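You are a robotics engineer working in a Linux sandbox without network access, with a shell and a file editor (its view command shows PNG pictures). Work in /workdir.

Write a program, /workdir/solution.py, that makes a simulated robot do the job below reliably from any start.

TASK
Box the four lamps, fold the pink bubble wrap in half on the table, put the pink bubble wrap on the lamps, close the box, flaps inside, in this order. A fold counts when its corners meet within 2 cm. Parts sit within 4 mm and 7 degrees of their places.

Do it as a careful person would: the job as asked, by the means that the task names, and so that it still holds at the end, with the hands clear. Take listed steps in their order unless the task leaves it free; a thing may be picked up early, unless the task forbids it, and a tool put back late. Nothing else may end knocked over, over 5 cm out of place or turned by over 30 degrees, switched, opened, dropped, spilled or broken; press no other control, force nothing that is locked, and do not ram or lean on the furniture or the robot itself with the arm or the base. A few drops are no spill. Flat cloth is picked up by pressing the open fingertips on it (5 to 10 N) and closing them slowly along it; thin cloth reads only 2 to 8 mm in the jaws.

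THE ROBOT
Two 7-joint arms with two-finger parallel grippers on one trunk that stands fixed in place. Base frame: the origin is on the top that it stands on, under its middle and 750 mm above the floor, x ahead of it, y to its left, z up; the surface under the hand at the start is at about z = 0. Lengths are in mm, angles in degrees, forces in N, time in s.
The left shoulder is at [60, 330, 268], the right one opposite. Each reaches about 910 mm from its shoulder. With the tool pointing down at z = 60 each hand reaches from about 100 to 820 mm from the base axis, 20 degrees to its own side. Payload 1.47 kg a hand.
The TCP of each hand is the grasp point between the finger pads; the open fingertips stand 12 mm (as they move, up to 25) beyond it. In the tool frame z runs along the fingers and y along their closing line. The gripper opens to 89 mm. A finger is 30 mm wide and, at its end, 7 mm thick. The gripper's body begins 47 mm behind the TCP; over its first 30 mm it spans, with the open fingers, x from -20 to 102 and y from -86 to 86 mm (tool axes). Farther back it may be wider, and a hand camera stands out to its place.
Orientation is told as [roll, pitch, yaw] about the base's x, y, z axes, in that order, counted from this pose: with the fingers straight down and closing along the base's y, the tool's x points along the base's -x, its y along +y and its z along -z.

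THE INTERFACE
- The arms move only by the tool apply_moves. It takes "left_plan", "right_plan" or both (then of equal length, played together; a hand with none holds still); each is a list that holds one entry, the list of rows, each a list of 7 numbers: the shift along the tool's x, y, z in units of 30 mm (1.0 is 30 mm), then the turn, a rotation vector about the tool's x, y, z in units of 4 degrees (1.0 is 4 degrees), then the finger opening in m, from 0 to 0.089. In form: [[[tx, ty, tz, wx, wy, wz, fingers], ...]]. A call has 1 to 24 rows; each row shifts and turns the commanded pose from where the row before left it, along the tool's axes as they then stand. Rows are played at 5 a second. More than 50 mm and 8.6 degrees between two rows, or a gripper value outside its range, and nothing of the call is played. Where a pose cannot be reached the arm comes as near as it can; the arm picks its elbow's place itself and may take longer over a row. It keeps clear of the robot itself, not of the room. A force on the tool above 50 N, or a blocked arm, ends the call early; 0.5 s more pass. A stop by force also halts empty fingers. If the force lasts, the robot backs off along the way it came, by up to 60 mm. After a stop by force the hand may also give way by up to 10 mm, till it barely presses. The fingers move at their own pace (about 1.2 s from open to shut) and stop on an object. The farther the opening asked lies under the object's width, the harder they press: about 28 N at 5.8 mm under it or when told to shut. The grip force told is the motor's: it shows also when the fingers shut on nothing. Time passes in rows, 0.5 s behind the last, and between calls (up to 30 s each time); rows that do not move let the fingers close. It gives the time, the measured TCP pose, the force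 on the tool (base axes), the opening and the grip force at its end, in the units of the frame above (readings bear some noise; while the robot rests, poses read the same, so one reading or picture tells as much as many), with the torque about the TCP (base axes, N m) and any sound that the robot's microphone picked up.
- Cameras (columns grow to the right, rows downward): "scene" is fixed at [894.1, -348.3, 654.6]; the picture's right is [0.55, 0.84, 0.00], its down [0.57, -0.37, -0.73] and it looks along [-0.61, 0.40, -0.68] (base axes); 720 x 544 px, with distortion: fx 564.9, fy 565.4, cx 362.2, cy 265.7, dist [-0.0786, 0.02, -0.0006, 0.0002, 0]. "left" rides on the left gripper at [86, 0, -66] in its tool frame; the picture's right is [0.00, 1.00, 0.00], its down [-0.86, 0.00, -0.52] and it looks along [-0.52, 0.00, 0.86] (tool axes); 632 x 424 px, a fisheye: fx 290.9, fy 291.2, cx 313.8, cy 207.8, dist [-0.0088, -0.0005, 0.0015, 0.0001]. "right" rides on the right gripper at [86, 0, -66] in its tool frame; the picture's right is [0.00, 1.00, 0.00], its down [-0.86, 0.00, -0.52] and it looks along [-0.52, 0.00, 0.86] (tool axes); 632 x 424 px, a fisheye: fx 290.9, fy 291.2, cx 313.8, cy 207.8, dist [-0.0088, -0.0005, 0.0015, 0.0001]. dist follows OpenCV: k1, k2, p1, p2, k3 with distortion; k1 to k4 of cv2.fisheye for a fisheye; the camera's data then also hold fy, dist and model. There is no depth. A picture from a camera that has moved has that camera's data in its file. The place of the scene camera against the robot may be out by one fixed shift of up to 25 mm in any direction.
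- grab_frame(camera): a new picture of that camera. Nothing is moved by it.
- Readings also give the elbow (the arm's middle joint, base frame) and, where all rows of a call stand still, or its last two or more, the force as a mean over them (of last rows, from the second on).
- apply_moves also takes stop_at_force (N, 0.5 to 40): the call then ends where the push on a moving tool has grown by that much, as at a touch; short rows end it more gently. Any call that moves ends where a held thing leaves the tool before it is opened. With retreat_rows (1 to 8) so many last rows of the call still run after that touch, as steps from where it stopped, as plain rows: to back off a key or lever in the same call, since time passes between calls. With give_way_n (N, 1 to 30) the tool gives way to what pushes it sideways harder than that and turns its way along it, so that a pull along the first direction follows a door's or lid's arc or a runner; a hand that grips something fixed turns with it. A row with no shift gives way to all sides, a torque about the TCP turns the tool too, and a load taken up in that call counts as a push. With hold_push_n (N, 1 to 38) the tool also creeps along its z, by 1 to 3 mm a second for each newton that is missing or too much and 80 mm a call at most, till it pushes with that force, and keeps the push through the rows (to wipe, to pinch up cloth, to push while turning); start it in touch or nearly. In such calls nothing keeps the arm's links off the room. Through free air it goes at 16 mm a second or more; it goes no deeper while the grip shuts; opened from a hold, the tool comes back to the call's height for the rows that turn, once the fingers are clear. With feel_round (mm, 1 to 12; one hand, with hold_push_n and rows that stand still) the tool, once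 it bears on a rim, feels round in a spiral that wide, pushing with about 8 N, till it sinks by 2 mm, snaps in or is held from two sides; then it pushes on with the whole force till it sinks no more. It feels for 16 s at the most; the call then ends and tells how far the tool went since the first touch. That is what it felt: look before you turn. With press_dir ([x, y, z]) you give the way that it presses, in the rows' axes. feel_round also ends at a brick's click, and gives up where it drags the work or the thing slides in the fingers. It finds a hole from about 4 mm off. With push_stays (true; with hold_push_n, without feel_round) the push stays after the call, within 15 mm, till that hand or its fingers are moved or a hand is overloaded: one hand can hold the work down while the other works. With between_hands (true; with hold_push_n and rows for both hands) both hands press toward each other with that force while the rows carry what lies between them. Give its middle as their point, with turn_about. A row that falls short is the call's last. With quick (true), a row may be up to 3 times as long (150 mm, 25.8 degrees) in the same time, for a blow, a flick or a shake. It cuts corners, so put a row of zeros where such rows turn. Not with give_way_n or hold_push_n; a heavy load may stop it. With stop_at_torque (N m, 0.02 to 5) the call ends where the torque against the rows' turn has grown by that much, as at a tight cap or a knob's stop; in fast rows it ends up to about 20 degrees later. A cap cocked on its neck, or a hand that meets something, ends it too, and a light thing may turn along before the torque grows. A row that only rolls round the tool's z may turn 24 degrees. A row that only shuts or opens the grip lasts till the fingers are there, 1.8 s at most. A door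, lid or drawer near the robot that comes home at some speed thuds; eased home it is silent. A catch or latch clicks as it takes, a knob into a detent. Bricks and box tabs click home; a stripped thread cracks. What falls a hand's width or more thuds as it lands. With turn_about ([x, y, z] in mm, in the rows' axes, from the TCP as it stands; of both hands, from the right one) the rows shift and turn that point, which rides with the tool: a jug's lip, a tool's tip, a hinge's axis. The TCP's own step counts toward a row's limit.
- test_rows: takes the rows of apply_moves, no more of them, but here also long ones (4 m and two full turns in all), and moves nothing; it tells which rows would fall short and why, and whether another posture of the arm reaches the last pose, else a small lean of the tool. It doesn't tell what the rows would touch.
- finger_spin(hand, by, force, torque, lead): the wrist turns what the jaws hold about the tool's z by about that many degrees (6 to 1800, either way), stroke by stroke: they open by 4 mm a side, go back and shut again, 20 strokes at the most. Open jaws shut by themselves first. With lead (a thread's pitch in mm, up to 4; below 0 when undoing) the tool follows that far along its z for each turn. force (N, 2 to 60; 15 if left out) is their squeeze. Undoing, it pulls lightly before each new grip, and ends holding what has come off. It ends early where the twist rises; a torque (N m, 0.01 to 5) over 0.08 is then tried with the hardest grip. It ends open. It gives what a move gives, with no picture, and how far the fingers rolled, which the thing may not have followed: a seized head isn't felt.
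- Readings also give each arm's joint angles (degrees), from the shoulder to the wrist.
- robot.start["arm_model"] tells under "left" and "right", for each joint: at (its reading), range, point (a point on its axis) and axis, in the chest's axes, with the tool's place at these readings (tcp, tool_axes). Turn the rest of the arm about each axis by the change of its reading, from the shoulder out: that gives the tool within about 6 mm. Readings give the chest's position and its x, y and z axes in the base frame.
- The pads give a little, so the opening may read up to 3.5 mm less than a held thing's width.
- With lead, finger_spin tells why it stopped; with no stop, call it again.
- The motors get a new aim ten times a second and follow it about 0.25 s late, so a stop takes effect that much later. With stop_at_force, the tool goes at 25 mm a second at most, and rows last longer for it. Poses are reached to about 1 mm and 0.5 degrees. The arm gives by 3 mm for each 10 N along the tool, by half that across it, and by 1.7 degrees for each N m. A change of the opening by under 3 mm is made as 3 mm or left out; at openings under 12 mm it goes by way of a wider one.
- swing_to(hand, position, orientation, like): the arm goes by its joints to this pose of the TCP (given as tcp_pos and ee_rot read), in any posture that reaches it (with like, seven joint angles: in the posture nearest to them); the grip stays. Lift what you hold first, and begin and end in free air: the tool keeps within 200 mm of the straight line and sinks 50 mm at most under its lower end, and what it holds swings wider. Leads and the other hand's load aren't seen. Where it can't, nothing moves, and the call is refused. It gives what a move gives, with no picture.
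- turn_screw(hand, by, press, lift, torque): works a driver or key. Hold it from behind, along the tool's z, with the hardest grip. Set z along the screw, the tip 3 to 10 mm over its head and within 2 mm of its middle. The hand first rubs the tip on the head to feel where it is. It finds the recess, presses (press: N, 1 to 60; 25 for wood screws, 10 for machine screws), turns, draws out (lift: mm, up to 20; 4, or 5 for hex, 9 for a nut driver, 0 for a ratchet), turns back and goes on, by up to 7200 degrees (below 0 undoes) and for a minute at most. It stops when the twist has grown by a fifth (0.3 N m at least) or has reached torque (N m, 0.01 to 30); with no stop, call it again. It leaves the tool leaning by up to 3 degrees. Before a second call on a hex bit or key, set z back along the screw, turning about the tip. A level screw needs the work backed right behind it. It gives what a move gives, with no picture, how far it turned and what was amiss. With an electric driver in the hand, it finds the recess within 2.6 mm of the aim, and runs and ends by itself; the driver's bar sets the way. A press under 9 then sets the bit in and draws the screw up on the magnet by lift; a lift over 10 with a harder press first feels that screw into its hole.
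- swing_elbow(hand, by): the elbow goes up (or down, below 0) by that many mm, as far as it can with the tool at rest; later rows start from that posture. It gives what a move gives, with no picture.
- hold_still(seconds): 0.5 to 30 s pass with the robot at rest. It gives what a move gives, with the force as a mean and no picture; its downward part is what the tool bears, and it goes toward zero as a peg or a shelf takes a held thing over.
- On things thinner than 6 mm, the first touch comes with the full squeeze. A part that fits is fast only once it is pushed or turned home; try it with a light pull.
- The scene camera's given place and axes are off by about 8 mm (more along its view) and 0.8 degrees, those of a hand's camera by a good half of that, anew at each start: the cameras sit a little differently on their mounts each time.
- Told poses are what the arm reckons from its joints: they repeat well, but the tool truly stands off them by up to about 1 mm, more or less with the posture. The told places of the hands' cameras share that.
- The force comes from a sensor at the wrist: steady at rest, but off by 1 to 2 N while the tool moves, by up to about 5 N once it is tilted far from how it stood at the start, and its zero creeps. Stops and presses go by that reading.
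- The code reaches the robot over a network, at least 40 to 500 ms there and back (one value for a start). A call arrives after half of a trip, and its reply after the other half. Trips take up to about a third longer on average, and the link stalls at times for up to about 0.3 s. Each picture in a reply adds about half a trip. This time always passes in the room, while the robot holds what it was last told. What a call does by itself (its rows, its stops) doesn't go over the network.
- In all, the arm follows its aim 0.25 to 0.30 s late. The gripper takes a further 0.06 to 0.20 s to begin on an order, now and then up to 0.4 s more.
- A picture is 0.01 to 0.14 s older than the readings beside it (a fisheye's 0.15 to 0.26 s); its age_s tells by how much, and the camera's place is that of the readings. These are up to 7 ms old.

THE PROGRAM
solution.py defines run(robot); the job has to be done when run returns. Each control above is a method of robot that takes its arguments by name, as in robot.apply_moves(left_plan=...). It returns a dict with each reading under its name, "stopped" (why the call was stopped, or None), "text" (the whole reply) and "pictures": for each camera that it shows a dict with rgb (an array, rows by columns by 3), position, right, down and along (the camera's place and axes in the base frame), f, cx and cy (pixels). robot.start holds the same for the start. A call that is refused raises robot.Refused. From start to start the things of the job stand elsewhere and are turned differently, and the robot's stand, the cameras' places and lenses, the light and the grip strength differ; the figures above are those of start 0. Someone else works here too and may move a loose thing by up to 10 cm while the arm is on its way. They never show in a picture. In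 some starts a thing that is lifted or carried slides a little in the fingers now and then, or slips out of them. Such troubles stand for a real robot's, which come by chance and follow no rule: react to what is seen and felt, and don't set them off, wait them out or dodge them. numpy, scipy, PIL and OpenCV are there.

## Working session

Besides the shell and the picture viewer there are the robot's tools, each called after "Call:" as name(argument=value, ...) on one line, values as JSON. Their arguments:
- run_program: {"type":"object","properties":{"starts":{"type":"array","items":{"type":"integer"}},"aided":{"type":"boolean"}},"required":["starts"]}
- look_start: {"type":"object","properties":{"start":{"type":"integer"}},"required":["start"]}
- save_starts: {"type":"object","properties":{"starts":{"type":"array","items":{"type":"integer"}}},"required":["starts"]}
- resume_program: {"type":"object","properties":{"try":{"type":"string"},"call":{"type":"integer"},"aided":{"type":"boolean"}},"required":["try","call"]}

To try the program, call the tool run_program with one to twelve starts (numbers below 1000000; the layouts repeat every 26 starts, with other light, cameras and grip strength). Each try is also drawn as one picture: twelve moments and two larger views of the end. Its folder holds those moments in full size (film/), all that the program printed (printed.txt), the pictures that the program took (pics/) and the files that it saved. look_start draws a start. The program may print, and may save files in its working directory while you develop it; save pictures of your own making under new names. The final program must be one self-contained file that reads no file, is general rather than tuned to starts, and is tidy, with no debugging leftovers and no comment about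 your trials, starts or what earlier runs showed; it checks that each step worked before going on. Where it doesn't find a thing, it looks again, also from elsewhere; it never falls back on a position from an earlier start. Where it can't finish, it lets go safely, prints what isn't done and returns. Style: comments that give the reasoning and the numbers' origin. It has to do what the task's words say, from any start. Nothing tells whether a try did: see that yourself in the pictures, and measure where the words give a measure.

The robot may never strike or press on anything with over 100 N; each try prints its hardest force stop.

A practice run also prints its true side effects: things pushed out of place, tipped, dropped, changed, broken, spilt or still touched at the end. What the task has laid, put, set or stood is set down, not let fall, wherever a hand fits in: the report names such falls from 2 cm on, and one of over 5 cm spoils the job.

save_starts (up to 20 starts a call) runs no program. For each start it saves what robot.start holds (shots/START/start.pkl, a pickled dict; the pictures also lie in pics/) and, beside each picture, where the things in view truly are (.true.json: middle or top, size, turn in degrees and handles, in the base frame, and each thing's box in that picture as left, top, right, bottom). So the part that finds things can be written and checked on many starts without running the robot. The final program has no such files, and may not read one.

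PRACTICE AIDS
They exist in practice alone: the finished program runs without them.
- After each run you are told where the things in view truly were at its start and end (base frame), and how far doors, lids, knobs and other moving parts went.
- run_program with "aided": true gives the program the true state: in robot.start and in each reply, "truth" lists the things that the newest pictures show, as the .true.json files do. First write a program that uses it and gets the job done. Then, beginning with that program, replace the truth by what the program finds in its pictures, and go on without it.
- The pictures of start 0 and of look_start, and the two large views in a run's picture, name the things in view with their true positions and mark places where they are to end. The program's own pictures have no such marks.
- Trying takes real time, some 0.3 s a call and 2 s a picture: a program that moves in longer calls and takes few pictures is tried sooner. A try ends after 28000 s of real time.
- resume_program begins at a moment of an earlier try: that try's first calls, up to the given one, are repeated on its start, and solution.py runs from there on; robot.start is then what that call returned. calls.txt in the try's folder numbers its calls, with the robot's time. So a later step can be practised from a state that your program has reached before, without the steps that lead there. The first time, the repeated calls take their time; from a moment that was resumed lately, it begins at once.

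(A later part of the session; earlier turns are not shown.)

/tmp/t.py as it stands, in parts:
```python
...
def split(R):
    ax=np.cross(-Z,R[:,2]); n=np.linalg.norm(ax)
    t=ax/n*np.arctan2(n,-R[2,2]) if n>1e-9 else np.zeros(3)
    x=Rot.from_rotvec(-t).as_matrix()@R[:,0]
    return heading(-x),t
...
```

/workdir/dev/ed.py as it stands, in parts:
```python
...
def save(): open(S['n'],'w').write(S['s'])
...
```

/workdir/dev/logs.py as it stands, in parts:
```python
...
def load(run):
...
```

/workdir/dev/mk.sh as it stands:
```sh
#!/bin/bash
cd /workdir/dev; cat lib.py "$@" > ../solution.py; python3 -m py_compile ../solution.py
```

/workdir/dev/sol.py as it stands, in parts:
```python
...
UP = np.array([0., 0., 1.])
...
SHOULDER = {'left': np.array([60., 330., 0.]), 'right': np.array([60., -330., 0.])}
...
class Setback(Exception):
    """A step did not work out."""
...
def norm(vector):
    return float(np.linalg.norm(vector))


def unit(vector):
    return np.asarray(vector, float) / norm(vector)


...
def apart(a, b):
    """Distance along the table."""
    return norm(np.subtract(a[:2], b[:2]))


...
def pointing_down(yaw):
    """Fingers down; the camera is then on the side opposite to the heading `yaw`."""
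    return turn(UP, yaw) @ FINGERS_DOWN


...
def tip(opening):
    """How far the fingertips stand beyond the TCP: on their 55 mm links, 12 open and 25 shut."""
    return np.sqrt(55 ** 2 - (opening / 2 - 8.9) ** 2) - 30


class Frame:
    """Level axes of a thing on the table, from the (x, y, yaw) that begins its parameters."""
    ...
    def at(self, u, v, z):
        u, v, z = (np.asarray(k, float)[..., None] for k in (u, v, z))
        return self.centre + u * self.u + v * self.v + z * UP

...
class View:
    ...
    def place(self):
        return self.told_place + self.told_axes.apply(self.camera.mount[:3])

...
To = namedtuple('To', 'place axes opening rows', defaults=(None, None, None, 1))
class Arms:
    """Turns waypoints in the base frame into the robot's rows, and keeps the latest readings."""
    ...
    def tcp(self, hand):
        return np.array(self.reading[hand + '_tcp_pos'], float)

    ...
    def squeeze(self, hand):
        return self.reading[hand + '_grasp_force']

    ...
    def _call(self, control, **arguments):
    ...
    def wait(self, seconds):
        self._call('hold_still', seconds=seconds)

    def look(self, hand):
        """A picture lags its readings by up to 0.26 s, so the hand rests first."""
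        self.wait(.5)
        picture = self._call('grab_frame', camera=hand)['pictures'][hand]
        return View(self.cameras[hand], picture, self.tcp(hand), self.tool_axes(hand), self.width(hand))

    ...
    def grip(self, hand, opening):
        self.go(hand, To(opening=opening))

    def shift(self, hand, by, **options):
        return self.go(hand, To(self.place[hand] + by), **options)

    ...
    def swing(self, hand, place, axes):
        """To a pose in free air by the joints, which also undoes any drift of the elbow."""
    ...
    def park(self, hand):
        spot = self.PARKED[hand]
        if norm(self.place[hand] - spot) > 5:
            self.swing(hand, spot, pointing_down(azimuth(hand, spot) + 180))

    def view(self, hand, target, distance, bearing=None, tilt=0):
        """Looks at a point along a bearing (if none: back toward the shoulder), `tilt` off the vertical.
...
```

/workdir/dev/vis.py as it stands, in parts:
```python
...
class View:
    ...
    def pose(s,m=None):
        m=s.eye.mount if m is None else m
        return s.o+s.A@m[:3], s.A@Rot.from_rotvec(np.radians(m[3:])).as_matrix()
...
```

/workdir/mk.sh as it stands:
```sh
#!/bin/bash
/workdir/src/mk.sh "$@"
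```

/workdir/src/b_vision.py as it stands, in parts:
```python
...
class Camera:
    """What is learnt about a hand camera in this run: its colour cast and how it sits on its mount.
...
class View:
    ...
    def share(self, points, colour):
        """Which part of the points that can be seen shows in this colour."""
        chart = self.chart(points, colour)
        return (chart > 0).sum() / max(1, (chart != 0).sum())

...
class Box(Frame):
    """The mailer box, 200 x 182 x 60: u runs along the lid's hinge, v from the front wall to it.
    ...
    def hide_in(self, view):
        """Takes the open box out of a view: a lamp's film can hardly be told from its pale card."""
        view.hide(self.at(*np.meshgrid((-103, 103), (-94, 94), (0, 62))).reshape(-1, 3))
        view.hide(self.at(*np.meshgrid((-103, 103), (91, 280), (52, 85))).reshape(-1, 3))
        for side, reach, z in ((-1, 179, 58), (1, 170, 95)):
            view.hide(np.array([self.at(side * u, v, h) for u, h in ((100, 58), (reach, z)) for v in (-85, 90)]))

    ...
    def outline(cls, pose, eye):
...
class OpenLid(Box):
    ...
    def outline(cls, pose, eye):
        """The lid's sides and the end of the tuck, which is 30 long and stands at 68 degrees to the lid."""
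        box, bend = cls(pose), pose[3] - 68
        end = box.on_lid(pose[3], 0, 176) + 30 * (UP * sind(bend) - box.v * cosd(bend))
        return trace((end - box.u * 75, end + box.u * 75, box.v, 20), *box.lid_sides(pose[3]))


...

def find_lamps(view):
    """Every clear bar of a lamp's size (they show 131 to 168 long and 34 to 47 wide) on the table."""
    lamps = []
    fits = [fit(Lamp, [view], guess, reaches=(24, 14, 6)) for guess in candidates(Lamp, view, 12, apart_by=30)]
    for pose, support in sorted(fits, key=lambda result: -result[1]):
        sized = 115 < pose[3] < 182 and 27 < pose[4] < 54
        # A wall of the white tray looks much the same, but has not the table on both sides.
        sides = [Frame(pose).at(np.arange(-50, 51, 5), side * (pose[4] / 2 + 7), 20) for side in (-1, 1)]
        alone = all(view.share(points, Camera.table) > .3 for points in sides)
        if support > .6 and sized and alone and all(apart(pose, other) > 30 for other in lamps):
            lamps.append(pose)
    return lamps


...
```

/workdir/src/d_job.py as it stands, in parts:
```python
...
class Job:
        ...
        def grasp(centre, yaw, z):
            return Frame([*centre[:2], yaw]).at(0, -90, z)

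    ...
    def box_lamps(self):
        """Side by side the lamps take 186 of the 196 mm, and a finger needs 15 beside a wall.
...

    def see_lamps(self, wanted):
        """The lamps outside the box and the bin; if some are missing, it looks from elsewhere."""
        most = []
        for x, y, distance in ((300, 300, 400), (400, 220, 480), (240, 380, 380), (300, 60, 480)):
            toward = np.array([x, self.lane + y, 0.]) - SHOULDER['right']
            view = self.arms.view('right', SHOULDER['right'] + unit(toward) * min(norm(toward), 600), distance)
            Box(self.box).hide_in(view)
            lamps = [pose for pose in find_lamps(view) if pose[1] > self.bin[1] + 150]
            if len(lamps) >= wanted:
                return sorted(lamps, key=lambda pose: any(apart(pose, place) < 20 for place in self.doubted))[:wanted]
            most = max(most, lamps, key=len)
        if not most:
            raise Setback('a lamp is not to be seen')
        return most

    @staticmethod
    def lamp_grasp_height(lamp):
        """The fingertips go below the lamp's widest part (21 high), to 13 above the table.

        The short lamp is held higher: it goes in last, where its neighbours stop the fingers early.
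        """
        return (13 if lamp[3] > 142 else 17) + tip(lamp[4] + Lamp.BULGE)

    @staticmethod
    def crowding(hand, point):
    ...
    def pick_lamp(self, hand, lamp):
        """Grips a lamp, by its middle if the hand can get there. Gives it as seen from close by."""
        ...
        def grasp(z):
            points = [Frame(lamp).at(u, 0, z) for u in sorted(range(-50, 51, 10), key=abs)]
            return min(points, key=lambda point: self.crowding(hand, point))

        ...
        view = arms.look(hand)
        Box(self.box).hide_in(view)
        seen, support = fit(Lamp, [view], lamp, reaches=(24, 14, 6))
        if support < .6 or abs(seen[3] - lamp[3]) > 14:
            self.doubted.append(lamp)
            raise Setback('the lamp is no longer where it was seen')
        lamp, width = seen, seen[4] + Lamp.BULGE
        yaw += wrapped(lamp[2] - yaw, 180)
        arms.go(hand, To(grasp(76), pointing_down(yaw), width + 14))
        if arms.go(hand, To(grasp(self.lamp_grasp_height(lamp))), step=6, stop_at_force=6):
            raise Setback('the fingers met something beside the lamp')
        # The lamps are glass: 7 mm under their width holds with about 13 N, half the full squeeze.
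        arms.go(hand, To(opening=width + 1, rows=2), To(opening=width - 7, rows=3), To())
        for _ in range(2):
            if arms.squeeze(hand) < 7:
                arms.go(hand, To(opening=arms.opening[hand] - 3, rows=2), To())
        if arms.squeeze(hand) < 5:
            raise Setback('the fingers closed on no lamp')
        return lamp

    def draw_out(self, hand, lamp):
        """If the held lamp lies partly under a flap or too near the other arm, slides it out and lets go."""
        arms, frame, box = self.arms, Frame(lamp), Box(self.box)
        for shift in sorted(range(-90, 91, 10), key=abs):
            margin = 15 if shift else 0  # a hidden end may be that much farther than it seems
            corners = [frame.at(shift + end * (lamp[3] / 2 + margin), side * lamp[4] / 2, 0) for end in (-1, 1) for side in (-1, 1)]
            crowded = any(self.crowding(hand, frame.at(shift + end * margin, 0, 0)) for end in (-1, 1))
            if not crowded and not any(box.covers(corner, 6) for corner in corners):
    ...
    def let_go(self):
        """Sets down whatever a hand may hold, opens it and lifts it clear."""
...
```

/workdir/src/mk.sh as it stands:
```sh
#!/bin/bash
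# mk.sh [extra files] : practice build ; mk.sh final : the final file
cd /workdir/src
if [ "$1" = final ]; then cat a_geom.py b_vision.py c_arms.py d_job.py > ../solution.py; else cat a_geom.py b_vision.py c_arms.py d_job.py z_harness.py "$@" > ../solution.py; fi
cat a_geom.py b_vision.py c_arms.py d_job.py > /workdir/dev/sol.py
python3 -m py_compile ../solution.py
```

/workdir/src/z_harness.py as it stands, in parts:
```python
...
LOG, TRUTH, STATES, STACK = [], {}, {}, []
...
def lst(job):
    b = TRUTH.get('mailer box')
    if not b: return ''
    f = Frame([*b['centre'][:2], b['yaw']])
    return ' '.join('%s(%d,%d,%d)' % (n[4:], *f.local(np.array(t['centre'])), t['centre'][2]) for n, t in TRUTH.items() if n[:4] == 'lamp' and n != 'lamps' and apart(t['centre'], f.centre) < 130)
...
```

View /workdir/runs/063_start1105/film.png

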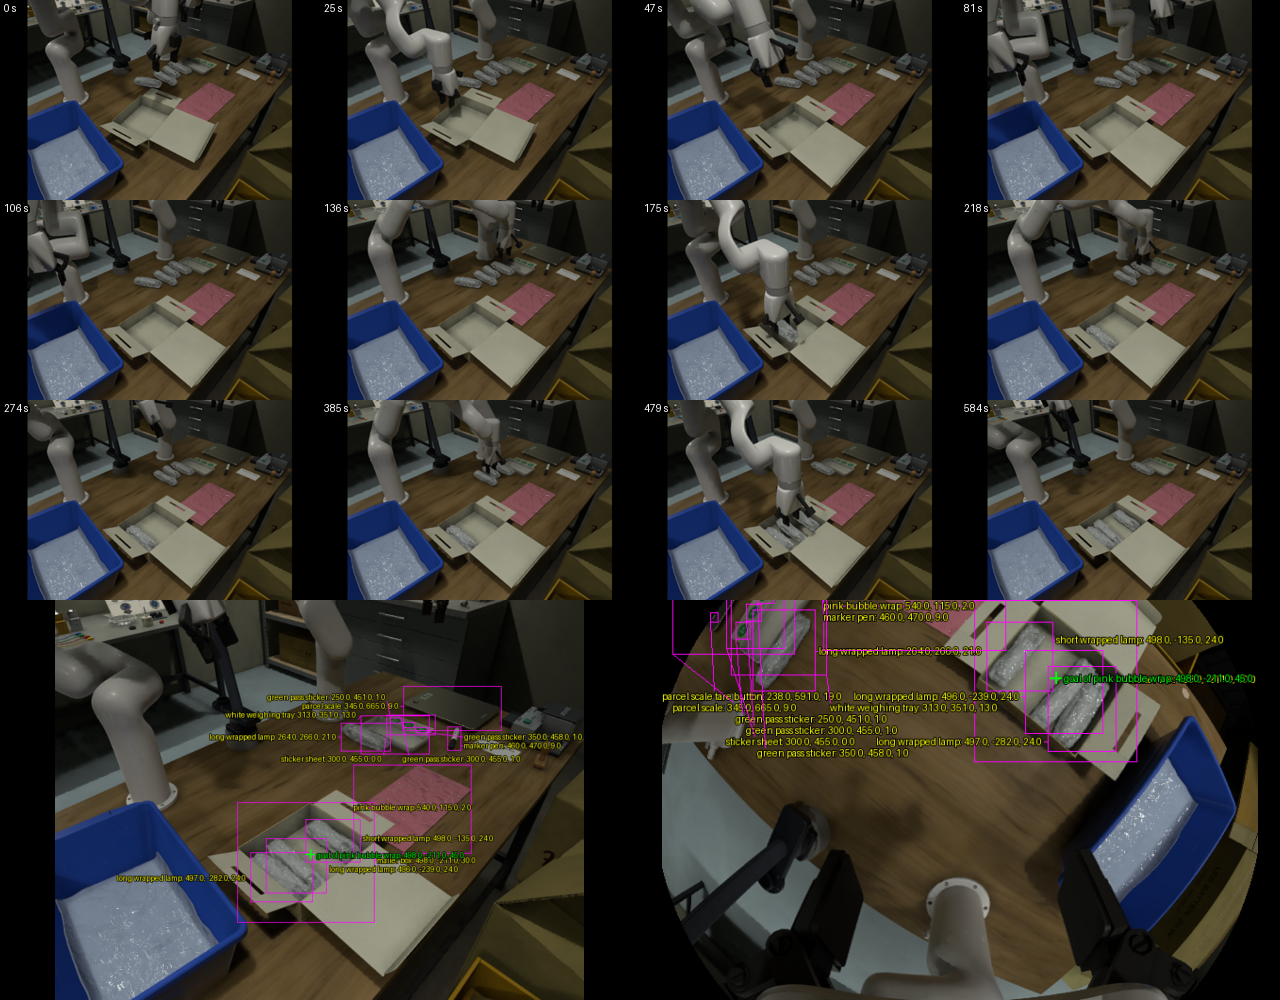

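```bash
cd /workdir; ls runs/063_start1105/pics | head -40 | tr '\n' ' '; sed -n 64,78p runs/063_start1105/calls.txt; grep -v '^W' runs/063_start1105/trace.txt | head -8 | cut -c1-200; python3 - <<'E'
import json,glob
for f in sorted(glob.glob('/workdir/shots/13/pics/*scene*.true.json'))[:1]:
    d=json.load(open(f)); d=d.get('things',d) if isinstance(d,dict) else d
    for t in d:
        if 'tray' in t['name'] or 'lamp' in t['name']: print({k:t[k] for k in t if k not in('box',)})
E
grep -n 'pick_lamp\|draw_out' runs/053_start845/notes.txt | cut -c1-140
```

```text
000_left.json 000_left.png 000_right.json 000_right.png 000_scene.json 000_scene.png 005_right.json 005_right.png 009_right.json 009_right.png 014_right.json 014_right.png 026_right.json 026_right.png 030_right.json 030_right.png 034_right.json 034_right.png 038_right.json 038_right.png 042_right.json 042_right.png 046_right.json 046_right.png 050_right.json 050_right.png 055_left.json 055_left.png 059_left.json 059_left.png 062_left.json 062_left.png 066_left.json 066_left.png 070_left.json 070_left.png 075_left.json 075_left.png 080_right.json 080_right.png 64 114.8 s hold_still
65 115.3 s grab_frame
66 118.8 s swing_to
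67 120.4 s apply_moves
68 121.9 s hold_still
69 122.5 s grab_frame
70 125.6 s apply_moves
71 128.2 s apply_moves
72 131.1 s apply_moves
73 132.5 s apply_moves
74 134.5 s apply_moves
75 136.0 s apply_moves
76 138.2 s apply_moves
77 140.8 s swing_to
78 142.5 s hold_still
15 ['drag_box'] mailer box [439.0, -202.0, 30.0] -> [500.0, -215.0, 30.0] hand 51 [250. 590. 320.] [ 410. -213.   71.]
72 ['pick_lamp'] lamp170 [245.0, 262.0, 21.0] -> [245.0, 266.0, 21.0] hand 22 [250. 591. 320.] [255. 265.  40.]
73 ['draw_out'] lamp170 [245.0, 266.0, 21.0] -> [264.0, 266.0, 21.0] hand 21 [250. 591. 320.] [273. 265.  40.]
96 ['put_lamp'] lamp158 [225.0, 13.0, 21.0] -> [499.0, -272.0, 88.0] hand 15 [250. 591. 320.] [ 499. -272.  103.]
100 ['put_lamp'] lamp158 [498.0, -271.0, 87.0] -> [498.0, -271.0, 24.0] hand 15 [250. 591. 320.] [ 497. -271.   39.]
211 ['put_lamp'] lamp134 [243.0, 184.0, 21.0] -> [499.0, -156.0, 89.0] hand 20 [250. 590. 320.] [ 499. -156.  109.]
214 ['put_lamp'] lamp134 [499.0, -156.0, 89.0] -> [498.0, -156.0, 86.0] hand 17 [250. 590. 320.] [ 499. -156.  106.]
215 ['put_lamp'] lamp134 [498.0, -156.0, 86.0] -> [498.0, -156.0, 24.0] hand 20 [250. 590. 320.] [ 498. -155.   44.]
{'name': 'long wrapped lamp', 'centre': [245.0, 262.0, 21.0], 'size': [51.0, 170.0, 42.0], 'yaw': -91.0, 'tilt': 0, 'foot_top_z': [0.0, 42.0]}
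{'name': 'short wrapped lamp', 'centre': [244.0, 183.0, 21.0], 'size': [44.0, 134.0, 42.0], 'yaw': -99.0, 'tilt': 0, 'foot_top_z': [0.0, 42.0]}
{'name': 'long wrapped lamp', 'centre': [261.0, 111.0, 21.0], 'size': [40.0, 171.0, 42.0], 'yaw': 89.0, 'tilt': 0, 'foot_top_z': [0.0, 42.0]}
{'name': 'long wrapped lamp', 'centre': [225.0, 13.0, 21.0], 'size': [51.0, 158.0, 42.0], 'yaw': -62.0, 'tilt': 0, 'foot_top_z': [0.0, 42.0]}
{'name': 'lamps', 'top': [439.0, -202.0, 45.0], 'size': [190.0, 172.0], 'yaw': -78.0}
{'name': 'white weighing tray', 'centre': [295.0, 358.0, 13.0], 'size': [100.0, 200.0, 25.0], 'yaw': -90.0, 'tilt': 0, 'foot_top_z': [0.0, 25.0]}
12:  pick_lamp 65-72 t109 right [244.1 262.2  -1.8 165.9  45.5] w48.1 f7.4
13:  draw_out 72-72 t109 False wrap top3 dx+0 dy-310 rot+0 gaps 310 310 boxerr [ 0.7 -0.   0.1] le180 li181 ri152 tu68
18:  pick_lamp 86-93 t143 right [225.2  12.1  27.7 153.1  44.7] w48.8 f11.9
19:  draw_out 93-93 t143 False wrap top3 dx+0 dy-310 rot+0 gaps 310 310 boxerr [0.7 0.3 0.2] le180 li182 ri152 tu68
26:  pick_lamp 116-124 t195 right [261.2 111.7  -0.7 165.9  34.3] w35.6 f12.1
27:  draw_out 124-124 t195 False wrap top3 dx+0 dy-310 rot+0 gaps 310 310 boxerr [0.3 0.7 0.3] le180 li182 ri152 tu68
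34:  pick_lamp 147-155 t246 right [242.8 183.   -7.5 131.4  38.7] w40.0 f11.7
35:  draw_out 155-155 t246 False wrap top3 dx+0 dy-310 rot+0 gaps 310 310 boxerr [0.9 0.5 0.2] le180 li184 ri152 tu68
```

```bash
cd /workdir; python3 - <<'E'
import pickle
L=pickle.load(open('runs/063_start1105/log.pkl','rb'))
last=None
for l in L:
    t=l['truth'].get('white weighing tray'); m=l['truth'].get('lamp170')
    s=(t and t['centre'], t and t['yaw'], m and m['centre'])
    if s!=last: print(l['n'],l['tag'],s, l['p'].round())
    last=s
E
ls runs/063_start1105/pics | grep png | sed -n 20,36p | tr '\n' ' '; cat dev/*.py | grep -n '^def ' | head -30; ls dev
```

```text
4 survey ([295.0, 358.0, 13.0], -90.0, [245.0, 262.0, 21.0]) [ 323. -170.  428.]
79 see_box ([313.0, 353.0, 13.0], -90.0, [264.0, 266.0, 21.0]) [ 444. -229.  256.]
148 see_box ([313.0, 352.0, 13.0], -90.0, [264.0, 266.0, 21.0]) [ 444. -230.  257.]
169 see_box ([313.0, 351.0, 13.0], -90.0, [264.0, 266.0, 21.0]) [ 444. -229.  258.]
080_right.png 084_right.png 089_right.png 101_right.png 105_right.png 108_right.png 112_right.png 117_right.png 124_right.png 133_right.png 137_right.png 140_right.png 144_right.png 148_right.png 158_right.png 161_right.png 164_right.png 1:def drag(b,T,z=71,h='right',a1=-90):
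12:def sind(a): return np.sin(np.radians(a))
13:def cosd(a): return np.cos(np.radians(a))
14:def flap(b,h,sg,end=-6,vv=-60,ln=40):
27:def lid(b,h,sg,ths,ln=35,r=140,first=True):
43:def lidpts(b):
47:def raise_lid(b,h,over=128,top=105):
58:def push_lid(b,h,ths,r=160):
69:def shut(b,hold=45,ll=40,push=-83,r=153):
102:def load(s):
105:def truth(s):
116:def proj(pic,P):
120:def col(pic,P):
138:def draw(v,shape,poses,k=2):
145:def run(robot):
166:def run(robot):
170:def run(robot):
190:def run(robot):
208:def run(robot):
230:def run(robot):
249:def W_(b): return np.array(b.truth['pink bubble wrap']['own_corners'])
250:def pinch(b,h,p,R,g,n=12,f=7):
255:def run(robot):
276:def run(robot):
291:def nose(b):
294:def tilted(t,yaw=180): return rot(Z,yaw-180)@rot([1,0,0],-t)@down(180)
295:def lowtip(R,g):
298:def release(b,h,R,g=70):
302:def run(robot):
314:def run(robot):
a.png
b.png
close1.py
common.py
cstat.py
dbg.py
e1.py
e10.py
e11.py
e12.py
e13.py
e14.py
e15.py
e16.py
e17.py
e18.py
e19.py
e2.py
e20.py
e21.py
e22.py
e3.py
e4.py
e5.py
e6.py
e7.py
e8.py
e9.py
ed.py
held.pkl
lay.sh
lay0.png
lay1.png
layouts.py
lib.py
logs.py
m0.png
m1.png
mk.sh
mont.py
mounts.pkl
pipe.py
pipe2.py
sm.sh
sol.py
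steps.py
t1.py
t10.py
t11.py
t12.py
t13.py
t14.py
t15.py
t2.py
t20.py
t21.py
t22.py
t23.py
t24.py
t25.py
t26.py
t27.py
t28.py
t29.py
t3.py
t30.py
t4.py
t40.py
t41.pkl
t41.py
t5.py
t6.py
t7.py
t8.py
t9.py
var.py
vis.py
wrap1.py
x1.py
```

```bash
cd /workdir; python3 - <<'E'
from PIL import Image
a=Image.open('runs/063_start1105/pics/089_right.png'); b=Image.open('runs/063_start1105/pics/158_right.png')
import glob
fs=sorted(glob.glob('runs/063_start1105/pics/*.png')); print([f.split('/')[-1] for f in fs][20:45])
m=Image.new('RGB',(1264,848)); 
for i,n in enumerate(('084','089','105','158')): m.paste(Image.open(f'runs/063_start1105/pics/{n}_right.png'),(i%2*632,i//2*424))
m.save('dev/a.png')
E
python3 - <<'E'
import json,glob
import numpy as np
for s in range(26):
    f=sorted(glob.glob(f'/workdir/shots/{s}/pics/*scene*.true.json'))
    if not f: print(s,'none'); continue
    d=json.load(open(f[0])); d=d.get('things',d) if isinstance(d,dict) else d
    L=[t for t in d if 'wrapped lamp' in t['name']]; T=[t for t in d if 'tray' in t['name']]
    L.sort(key=lambda t:-t['centre'][1])
    if not T: print(s,'no tray'); continue
    t=T[0]; l=L[0]
    gaps=[round(a['centre'][1]-b['centre'][1]-a['size'][0]/2-b['size'][0]/2,0) for a,b in zip(L,L[1:])]
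    print(s,'tray gap',t['centre'][1]-50-l['centre'][1]-l['size'][0]/2,'x',l['centre'][0],'yaw',l['yaw'],'lamp gaps',gaps)
E
```

```text
['084_right.png', '089_right.png', '101_right.png', '105_right.png', '108_right.png', '112_right.png', '117_right.png', '124_right.png', '133_right.png', '137_right.png', '140_right.png', '144_right.png', '148_right.png', '158_right.png', '161_right.png', '164_right.png', '168_right.png', '172_right.png', '181_right.png', '185_right.png', '188_right.png', '191_right.png', '196_right.png', '205_right.png', '208_right.png']
0 tray gap 26.5 x 286.0 yaw -87.0 lamp gaps [32.0, 26.0, 64.0]
1 tray gap 28.5 x 263.0 yaw -87.0 lamp gaps [30.0, 23.0, 50.0]
2 tray gap 26.5 x 342.0 yaw -93.0 lamp gaps [26.0, 27.0, 32.0]
3 tray gap 29.5 x 271.0 yaw 85.0 lamp gaps [26.0, 27.0, 62.0]
4 tray gap 24.5 x 284.0 yaw -83.0 lamp gaps [34.0, 25.0, 50.0]
5 tray gap 25.5 x 273.0 yaw -92.0 lamp gaps [24.0, 32.0, 30.0]
6 tray gap 24.5 x 317.0 yaw -89.0 lamp gaps [30.0, 29.0, 48.0]
7 tray gap 21.5 x 340.0 yaw -89.0 lamp gaps [36.0, 25.0, 66.0]
8 tray gap 31.5 x 364.0 yaw -92.0 lamp gaps [26.0, 26.0, 60.0]
9 tray gap 30.5 x 280.0 yaw -91.0 lamp gaps [24.0, 25.0, 22.0]
10 tray gap 28.5 x 303.0 yaw -94.0 lamp gaps [26.0, 30.0, 42.0]
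11 tray gap 28.5 x 321.0 yaw -93.0 lamp gaps [28.0, 22.0, 40.0]
12 tray gap 34.5 x 325.0 yaw -92.0 lamp gaps [26.0, 22.0, 56.0]
13 tray gap 20.5 x 245.0 yaw -91.0 lamp gaps [32.0, 30.0, 52.0]
14 tray gap 28.5 x 218.0 yaw -88.0 lamp gaps [26.0, 26.0, 38.0]
15 tray gap 24.5 x 304.0 yaw -90.0 lamp gaps [20.0, 35.0, 66.0]
16 tray gap 24.5 x 320.0 yaw -83.0 lamp gaps [40.0, 19.0, 46.0]
17 tray gap 25.5 x 290.0 yaw -88.0 lamp gaps [30.0, 28.0, 54.0]
18 tray gap 25.5 x 232.0 yaw -89.0 lamp gaps [30.0, 28.0, 60.0]
19 tray gap 35.5 x 320.0 yaw -91.0 lamp gaps [20.0, 28.0, 44.0]
20 tray gap 25.5 x 299.0 yaw -93.0 lamp gaps [28.0, 31.0, 50.0]
21 tray gap 19.5 x 313.0 yaw -88.0 lamp gaps [26.0, 45.0, 30.0]
22 tray gap 23.5 x 351.0 yaw -84.0 lamp gaps [26.0, 34.0, 58.0]
23 tray gap 29.5 x 295.0 yaw -90.0 lamp gaps [24.0, 35.0]
24 tray gap 19.5 x 291.0 yaw -88.0 lamp gaps [40.0, 21.0, 58.0]
25 tray gap 24.5 x 335.0 yaw -90.0 lamp gaps [30.0, 36.0, 60.0]
```

View /workdir/dev/a.png

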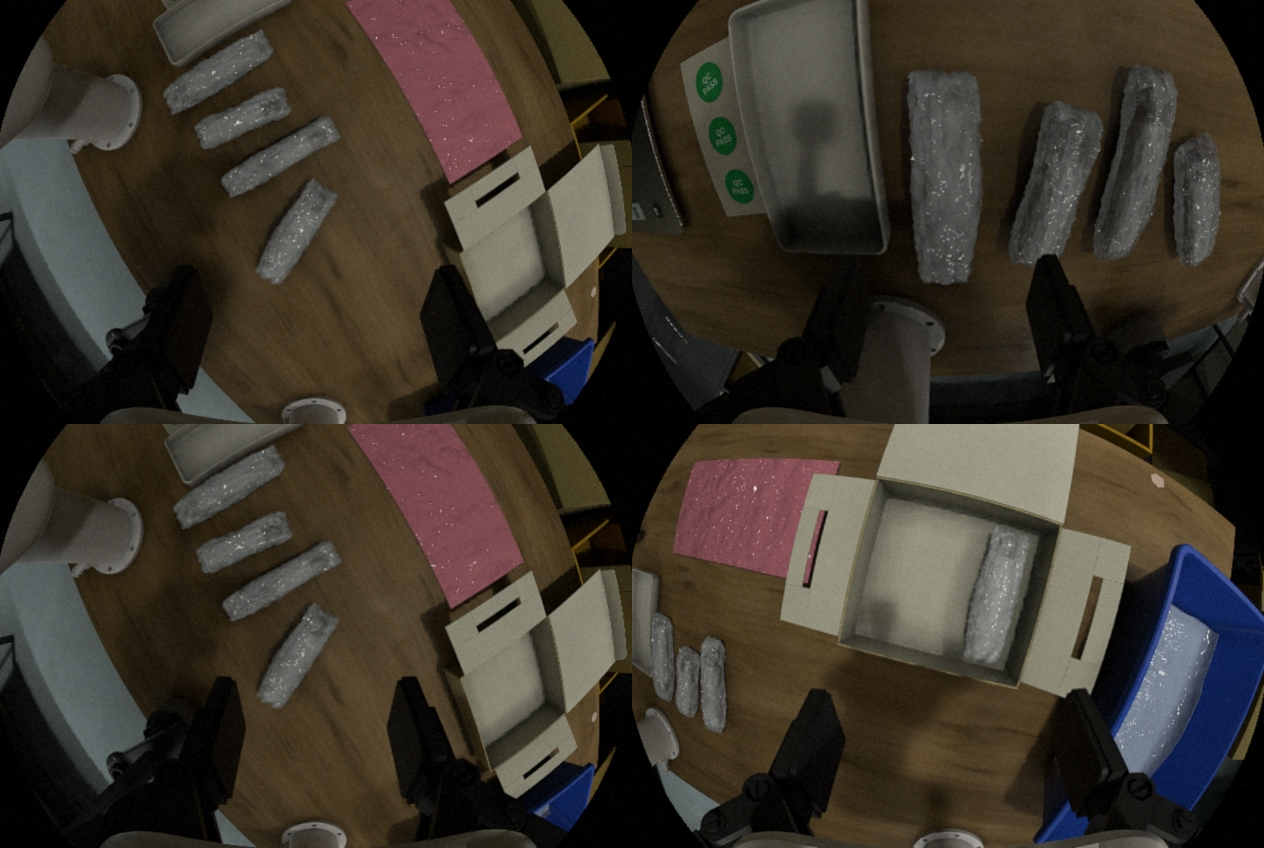

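```bash
cd /workdir; cat > x/p4.py <<'E'
def body(job):
    arms = job.arms; plain = Arms._call
    def call(self, control, **k):
        r = plain(self, control, **k)
        if 'left_tcp_pos' in r:
            t = TRUTH.get('white weighing tray'); m = TRUTH.get('lamp170')
            print(control, self.tcp('right'), np.array(r['right_ee_rot']), 'w', r['right_grip_width'], r['right_grasp_force'], 'F', r['right_ft_force'], 'tray', t and t['centre'], 'lamp', m and m['centre'], r['stopped'])
        return r
    Arms._call = call
    go = Arms.go
    def go2(self, hand, *way, **k):
        r = go(self, hand, *way, **k); print('   cmd', self.place[hand], self.opening[hand])
        if self.place[hand][2] < 100: self.look(hand); self._call('grab_frame', camera='scene')
        return r
    Arms.go = go2
    lamp = job.pick_lamp('right', np.array([245., 261.6, -1.3, 163., 48.2, 20]))
    job.draw_out('right', lamp)
E
cd src; python3 res.py ../x/p4.py 063_start1105:65
```

```text
063_start1105:65 65 pick_lamp 115.3
```

Call:
resume_program(try="063_start1105", call=65, aided=true)

```text
start 1105: the program ran to its end; ended at 153 s after 26 calls; force stops 0; side effects: none; picture: runs/064_start1105/film.png
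truly, at the start (base frame, mm): mailer box middle [439.0, -202.0, 30.0], turned -78.0 degrees; long wrapped lamp middle [245.0, 262.0, 21.0], turned -91.0 degrees; short wrapped lamp middle [244.0, 183.0, 21.0], turned -99.0 degrees; long wrapped lamp middle [261.0, 111.0, 21.0], turned 89.0 degrees; long wrapped lamp middle [225.0, 13.0, 21.0], turned -62.0 degrees; pink bubble wrap middle [540.0, 115.0, 2.0], its own corners [[458.0, 270.0, 2.0], [458.0, -40.0, 3.0], [622.0, -40.0, 2.0], [623.0, 270.0, 2.0]], 100% lying open; table top [350.0, 50.0, 0.0], turned -90.0 degrees; lamps top [439.0, -202.0, 45.0], turned -78.0 degrees; mailer box left flap middle [412.0, -67.0, 58.0], turned to 180.1 degrees (shut 0.0, open 180.0); mailer box lid middle [615.0, -163.0, 60.0], turned to 180.9 degrees (shut 0.0, open 180.0); mailer box right flap middle [470.0, -331.0, 76.0], turned to 152.1 degrees (shut 0.0, open 180.0); mailer box tuck flap middle [706.0, -143.0, 74.0], turned to 68.0 degrees (shut 90.0, open 0.0); white weighing tray middle [295.0, 358.0, 13.0], turned -90.0 degrees; green pass sticker middle [300.0, 455.0, 1.0], turned -80.0 degrees; green pass sticker middle [350.0, 458.0, 1.0], turned -70.0 degrees; sticker sheet middle [300.0, 455.0, 0.0], turned -86.0 degrees
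truly, at the end (base frame, mm): mailer box middle [499.0, -215.0, 30.0], turned -90.0 degrees; long wrapped lamp middle [264.0, 265.0, 21.0], turned -91.0 degrees; short wrapped lamp middle [244.0, 183.0, 21.0], turned -99.0 degrees; long wrapped lamp middle [261.0, 111.0, 21.0], turned 89.0 degrees; long wrapped lamp middle [225.0, 13.0, 21.0], turned -62.0 degrees; pink bubble wrap middle [540.0, 115.0, 2.0], its own corners [[458.0, 270.0, 2.0], [458.0, -40.0, 3.0], [622.0, -40.0, 2.0], [623.0, 270.0, 2.0]], 100% lying open; table top [350.0, 50.0, 0.0], turned -90.0 degrees; lamps top [499.0, -215.0, 45.0], turned -90.0 degrees; white weighing tray middle [313.0, 353.0, 13.0], turned -90.0 degrees; green pass sticker middle [250.0, 451.0, 1.0], turned -90.0 degrees; green pass sticker middle [300.0, 455.0, 1.0], turned -80.0 degrees; sticker sheet middle [300.0, 455.0, 0.0], turned -86.0 degrees; green pass sticker middle [350.0, 458.0, 1.0], turned -70.0 degrees; marker pen middle [460.0, 470.0, 9.0], turned -70.0 degrees; parcel scale tare button middle [238.0, 591.0, 19.0], slid to -0.0 (shut 0.0, open 2.0); parcel scale middle [345.0, 665.0, 9.0], turned -90.0 degrees
truly, parts that move: mailer box left flap turns from 0 (shut) to 180 (open) degrees: 180.1 at the start, 180.1 to 180.2 on the way, 180.2 at the end; mailer box lid turns from 0 (shut) to 180 (open) degrees: 180.9 at the start, 180.9 to 181.2 on the way, 181.2 at the end; mailer box right flap turns from 0 (shut) to 180 (open) degrees: 152.1 at the start, 152.1 to 152.1 on the way, 152.1 at the end; mailer box tuck flap turns from 90 (shut) to 0 (open) degrees: 68 at the start, 68 to 68 on the way, 68 at the end; parcel scale tare button slides from 0 (shut) to 2 (open) mm: -0 at the start, -0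 to -0 on the way, -0 at the end
063_start1105:65
swing_to [255.8 260.9 209.7] [  0.1  -0.2 178.7] w 88.7 0.0 F [0.4, -0.6, -0.1] tray [295.0, 358.0, 13.0] lamp [245.0, 262.0, 21.0] None
apply_moves [255.6 260.9 135.9] [ -0.2   0.1 178.7] w 67.6 0.1 F [-0.1, -0.1, -0.3] tray [295.0, 358.0, 13.0] lamp [245.0, 262.0, 21.0] None
   cmd [255.  261.4 135. ] 68.2
hold_still [255.6 260.4 135.4] [ -0.2   0.1 178.7] w 67.6 0.1 F [-0.1, -0.2, -0.4] tray [295.0, 358.0, 13.0] lamp [245.0, 262.0, 21.0] None
apply_moves [254.9 262.7  75.6] [  0.   -0.2 178.2] w 64.8 0.0 F [0.0, -0.2, 0.1] tray [295.0, 358.0, 13.0] lamp [245.0, 262.0, 21.0] None
   cmd [254.6 262.5  76. ] 65.24523946839957
hold_still [255.  262.6  75.5] [  0.   -0.2 178.2] w 64.8 0.0 F [0.1, -0.5, 0.3] tray [295.0, 358.0, 13.0] lamp [245.0, 262.0, 21.0] None
apply_moves [255.1 263.3  37. ] [ -0.2  -0.2 178.2] w 64.8 0.3 F [0.0, -0.6, 2.6] tray [295.0, 359.0, 13.0] lamp [245.0, 262.0, 21.0] None
   cmd [254.6 262.5  35.4] 65.24523946839957
hold_still [255.1 263.3  36.9] [ -0.3  -0.2 178.2] w 64.8 0.4 F [0.1, -0.8, 2.5] tray [295.0, 359.0, 13.0] lamp [245.0, 262.0, 21.0] None
apply_moves [254.8 265.1  40.1] [ -0.7   0.  178.2] w 47.7 9.8 F [0.0, 1.6, 5.0] tray [294.0, 352.0, 13.0] lamp [245.0, 266.0, 21.0] None
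   cmd [254.6 262.5  35.4] 44.24523946839957
hold_still [254.8 265.   40.1] [ -0.7   0.  178.2] w 47.7 10.2 F [0.1, 1.1, 5.2] tray [294.0, 352.0, 13.0] lamp [245.0, 266.0, 21.0] None
apply_moves [273.5 264.5  40. ] [ -0.6  -0.2 178.4] w 47.7 9.5 F [-2.6, -1.3, 7.3] tray [312.0, 352.0, 13.0] lamp [263.0, 265.0, 21.0] None
   cmd [274.5 261.9  35.4] 44.24523946839957
hold_still [273.7 264.6  40. ] [ -0.6  -0.2 178.5] w 47.7 9.8 F [-2.4, -1.2, 7.3] tray [313.0, 352.0, 13.0] lamp [263.0, 265.0, 21.0] None
apply_moves [273.9 264.4  39.8] [ -0.6  -0.2 178.5] w 61.6 0.1 F [-0.3, -0.3, -0.2] tray [313.0, 353.0, 13.0] lamp [264.0, 265.0, 21.0] None
   cmd [274.5 261.9  35.4] 61.7
hold_still [274.  264.5  39.9] [ -0.7  -0.2 178.5] w 61.6 0.1 F [-0.3, -0.3, -0.2] tray [313.0, 353.0, 13.0] lamp [264.0, 265.0, 21.0] None
apply_moves [274.  260.7 118.7] [ -0.1  -0.1 178.4] w 61.6 0.0 F [-0.3, -0.4, -0.8] tray [313.0, 353.0, 13.0] lamp [264.0, 265.0, 21.0] None
   cmd [274.5 261.9 120. ] 61.7
```

```bash
cd /workdir/src; PYTHONPATH=../dev python3 - <<'E'
s=open('d_job.py').read()
def rep(a,b):
    global s
    assert s.count(a)==1,(s.count(a),a); s=s.replace(a,b)
i=s.index("    def see_lamps(self, wanted):"); j=s.index("    @staticmethod\n    def lamp_grasp_height")
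s=s[:i]+'''    def see_lamps(self, wanted):
        """The lamps outside the box and the bin; if some are missing, it looks from elsewhere."""
        def doubted(pose):
            return any(apart(pose, place) < 20 for place in self.doubted)

        def lamps_in(view, free_sides):
            return [pose for pose in find_lamps(view, free_sides) if pose[1] > self.bin[1] + 150]

        views, most = [], []
        for x, y, distance in ((300, 300, 400), (400, 220, 480), (240, 380, 380), (300, 60, 480)):
            toward = np.array([x, self.lane + y, 0.]) - SHOULDER['right']
            views.append(self.arms.view('right', SHOULDER['right'] + unit(toward) * min(norm(toward), 600), distance))
            Box(self.box).hide_in(views[-1])
            most = max(most, lamps_in(views[-1], 2), key=len)
            if len(most) >= wanted:
                break
        # The last resort is a lamp that lies close beside something.
        most = most or [pose for view in views for pose in lamps_in(view, 1) if not doubted(pose)]
        if not most:
            raise Setback('a lamp is not to be seen')
        return sorted(most, key=doubted)[:wanted]

'''+s[j:]
rep('''        arms.go(hand, To(grasp(76), pointing_down(yaw), width + 14))
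        if arms.go(hand, To(grasp(self.lamp_grasp_height(lamp))), step=6, stop_at_force=6):
            raise Setback('the fingers met something beside the lamp')
''','''        # A finger is 13 thick just above its tip, and the things here lie as little as 19 apart.
        arms.go(hand, To(grasp(76), pointing_down(yaw), width + 9))
        blocked = arms.go(hand, To(grasp(self.lamp_grasp_height(lamp))), step=6, stop_at_force=4)
        if blocked:
            if arms.tcp(hand)[2] - tip(width + 9) > 32:
                raise Setback('the fingers met something above the lamp')
            arms.shift(hand, UP * 5)
''')
rep('''        if arms.squeeze(hand) < 5:
            raise Setback('the fingers closed on no lamp')
        return lamp
''','''        if arms.squeeze(hand) < 5:
            self.doubted.append(lamp)
            raise Setback('the fingers closed on no lamp')
        if blocked:
            # Held this high it can't be carried, but it can be slid to the side with more room.
            room = table_beside(view, lamp, 12)
            arms.shift(hand, Frame(lamp).v * (12 if room[1] > room[0] else -12), step=4)
            arms.grip(hand, width + 6)
            raise Setback('a finger had no room beside the lamp')
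        return lamp
''')
open('d_job.py','w').write(s)
s=open('b_vision.py').read()
rep('''def find_lamps(view):
''','''def table_beside(view, lamp, distance):
    """How much table shows along a lamp's -v and +v sides, at a distance from its outline."""
    along = np.arange(-50, 51, 5)
    return [view.share(Frame(lamp).at(along, side * (lamp[4] / 2 + distance), 20), Camera.table) for side in (-1, 1)]


def find_lamps(view, free_sides):
''')
rep('''        sides = [Frame(pose).at(np.arange(-50, 51, 5), side * (pose[4] / 2 + 7), 20) for side in (-1, 1)]
        alone = all(view.share(points, Camera.table) > .3 for points in sides)
''','''        alone = sum(share > .3 for share in table_beside(view, pose, 7)) >= free_sides
''')
open('b_vision.py','w').write(s)
E
cat > ../x/p4.py <<'E'
def body(job):
    arms = job.arms
    for _ in range(4):
        try: job.box_lamps(); break
        except Setback as e: print('SETBACK', e, TRUTH['white weighing tray']['centre'], TRUTH['lamp170']['centre']); job.let_go()
    print(lst(job), TRUTH['white weighing tray']['centre'])
E
python3 res.py ../x/p4.py 063_start1105:102 063_start1105:266
```

```text
063_start1105:102 102 see_box 186.8
063_start1105:266 266 see_box 497.6
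```

Call:
resume_program(try="063_start1105", call=266, aided=true)

```text
start 1105: the program ran to its end; ended at 638 s after 74 calls; force stops 0; side effects: none; picture: runs/065_start1105/film.png
truly, at the start (base frame, mm): mailer box middle [439.0, -202.0, 30.0], turned -78.0 degrees; long wrapped lamp middle [245.0, 262.0, 21.0], turned -91.0 degrees; short wrapped lamp middle [244.0, 183.0, 21.0], turned -99.0 degrees; long wrapped lamp middle [261.0, 111.0, 21.0], turned 89.0 degrees; long wrapped lamp middle [225.0, 13.0, 21.0], turned -62.0 degrees; pink bubble wrap middle [540.0, 115.0, 2.0], its own corners [[458.0, 270.0, 2.0], [458.0, -40.0, 3.0], [622.0, -40.0, 2.0], [623.0, 270.0, 2.0]], 100% lying open; table top [350.0, 50.0, 0.0], turned -90.0 degrees; lamps top [439.0, -202.0, 45.0], turned -78.0 degrees; mailer box left flap middle [412.0, -67.0, 58.0], turned to 180.1 degrees (shut 0.0, open 180.0); mailer box lid middle [615.0, -163.0, 60.0], turned to 180.9 degrees (shut 0.0, open 180.0); mailer box right flap middle [470.0, -331.0, 76.0], turned to 152.1 degrees (shut 0.0, open 180.0); mailer box tuck flap middle [706.0, -143.0, 74.0], turned to 68.0 degrees (shut 90.0, open 0.0); white weighing tray middle [295.0, 358.0, 13.0], turned -90.0 degrees; green pass sticker middle [300.0, 455.0, 1.0], turned -80.0 degrees; green pass sticker middle [350.0, 458.0, 1.0], turned -70.0 degrees; sticker sheet middle [300.0, 455.0, 0.0], turned -86.0 degrees
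truly, at the end (base frame, mm): mailer box middle [498.0, -210.0, 30.0], turned -90.0 degrees; long wrapped lamp middle [499.0, -190.0, 24.0], turned -89.0 degrees; short wrapped lamp middle [497.0, -134.0, 24.0], turned -92.0 degrees; long wrapped lamp middle [496.0, -238.0, 24.0], turned 85.0 degrees; long wrapped lamp middle [497.0, -281.0, 24.0], turned -88.0 degrees; pink bubble wrap middle [540.0, 115.0, 2.0], its own corners [[458.0, 270.0, 2.0], [458.0, -40.0, 3.0], [622.0, -40.0, 2.0], [623.0, 270.0, 2.0]], 100% lying open; table top [350.0, 50.0, 0.0], turned -90.0 degrees; lamps top [498.0, -210.0, 45.0], turned -90.0 degrees; mailer box right flap middle [500.0, -343.0, 76.0], turned to 152.3 degrees (shut 0.0, open 180.0); mailer box left flap middle [502.0, -73.0, 58.0], turned to 180.4 degrees (shut 0.0, open 180.0); parcel scale tare button middle [238.0, 591.0, 19.0], slid to -0.0 (shut 0.0, open 2.0); mailer box lid middle [678.0, -212.0, 55.0], turned to 184.2 degrees (shut 0.0, open 180.0); parcel scale middle [345.0, 665.0, 9.0], turned -90.0 degrees; green pass sticker middle [250.0, 451.0, 1.0], turned -90.0 degrees; green pass sticker middle [300.0, 455.0, 1.0], turned -80.0 degrees; sticker sheet middle [300.0, 455.0, 0.0], turned -86.0 degrees
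truly, parts that move: mailer box left flap turns from 0 (shut) to 180 (open) degrees: 180.1 at the start, 180.1 to 180.4 on the way, 180.4 at the end; mailer box lid turns from 0 (shut) to 180 (open) degrees: 180.9 at the start, 180.9 to 184.2 on the way, 184.2 at the end; mailer box right flap turns from 0 (shut) to 180 (open) degrees: 152.1 at the start, 152.1 to 152.3 on the way, 152.3 at the end; mailer box tuck flap turns from 90 (shut) to 0 (open) degrees: 68 at the start, 67.9 to 68 on the way, 67.9 at the end; parcel scale tare button slides from 0 (shut) to 2 (open) mm: -0 at the start, -0 to -0 on the way, -0 at the end
063_start1105:266
SETBACK a finger had no room beside the lamp [313.0, 351.0, 13.0] [264.0, 256.0, 21.0]
SETBACK a finger had no room beside the lamp [313.0, 351.0, 13.0] [264.0, 246.0, 21.0]
170(-20,1,24) 134(-76,-1,24) 171(28,-2,24) 158(71,-1,24) [313.0, 351.0, 13.0]
```

```bash
cd /workdir; cut -c1-200 runs/065*/notes.txt
```

```text
  see_box 267-271 t504 [ 498.1 -210.   -90.3  184.   180.4  151.8] boxerr [ 0.1  1.  -0.3] le180 li184 ri152 tu68 134(-76,0,24) 171(28,-2,24) 158(71,-1,24)
  see_lamps 271-283 t526 [263.7 265.3  -0.8 163.7  47.4]
    pick_lamp 283 SETBACK a finger had no room beside the lamp
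  box_lamps 267 SETBACK a finger had no room beside the lamp
let_go 294-297 t556  wrap top3 dx-0 dy-310 rot+0 gaps 310 310 boxerr [ 0.1  1.  -0.3] le180 li184 ri152 tu68
  see_box 297-300 t561 [ 498.1 -209.9  -90.3  184.   180.1  151.7] boxerr [ 0.1  1.1 -0.3] le180 li184 ri152 tu68 134(-76,0,24) 171(28,-2,24) 158(71,-1,24)
  see_lamps 300-303 t566 [263.5 255.9  -1.1 163.7  47.6]
    pick_lamp 303 SETBACK a finger had no room beside the lamp
  box_lamps 297 SETBACK a finger had no room beside the lamp
let_go 313-316 t592  wrap top3 dx-0 dy-310 rot+0 gaps 310 310 boxerr [ 0.1  1.1 -0.3] le180 li184 ri152 tu68
  see_box 316-319 t596 [ 498.2 -210.1  -90.3  184.   180.2  152. ] boxerr [ 0.2  0.9 -0.3] le180 li184 ri152 tu68 134(-76,0,24) 171(28,-2,24) 158(71,-1,24)
  see_lamps 319-322 t601 [263.1 246.1  -1.1 163.6  47.2]
  pick_lamp 322-329 t617 right [263.2 247.2  -1.5 165.6  45.7] w48.1 f10.3
  draw_out 329-329 t617 False wrap top3 dx-0 dy-310 rot+0 gaps 310 310 boxerr [ 0.2  0.9 -0.3] le180 li184 ri152 tu68
    lamp_offset 332-332 t623 2.2
    box_stayed 332-332 t623 True wrap top3 dx-0 dy-310 rot+0 gaps 310 310 boxerr [ 0.2  0.9 -0.3] le180 li184 ri152 tu68
  put_lamp 329-336 t632 u-22 high 20 170(-20,1,24) 134(-76,-1,24) 171(28,-2,24) 158(71,-1,24)
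  see_box 336-340 t637 [ 498.2 -209.5  -90.3  184.1  180.2  151.8] boxerr [ 0.2  0.5 -0.3] le180 li184 ri152 tu68 170(-20,1,24) 134(-76,-1,24) 171(28,-2,24) 158(71,-1,24)
box_lamps 316-340 t637  wrap top3 dx-0 dy-310 rot+0 gaps 310 310 boxerr [ 0.2  0.5 -0.3] le180 li184 ri152 tu68
```

```bash
cd /workdir; cat > x/p4.py <<'E'
def body(job):
    arms = job.arms
    axes = pointing_down(180)
    arms.park('left'); arms.swing('right', np.array([345., 270, 210]), axes)
    arms.go('right', To(np.array([390., 270, 100]), opening=60, rows=4))
    # the +y finger's inner face at a given distance from the tray's nominal rim (301), clear of the lamp
    for d in (20, 17, 15, 13, 11, 9):
        y = 301 - d - 30
        arms.go('right', To(np.array([390., y, 60])))
        hit = arms.go('right', To(np.array([390., y, 8 + tip(60)])), step=6, stop_at_force=3)
        arms.wait(.5); r = arms.reading
        print(d, hit, 'tip z %.1f' % (arms.tcp('right')[2] - tip(60)), arms.tcp('right'), r['right_grip_width'], r['right_ft_force'], r['right_moment'], TRUTH['white weighing tray']['centre'])
        arms.go('right', To(np.array([390., y, 60])))
E
cd src; python3 res.py ../x/p4.py 063_start1105:266
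```

```text
063_start1105:266 266 see_box 497.6
```

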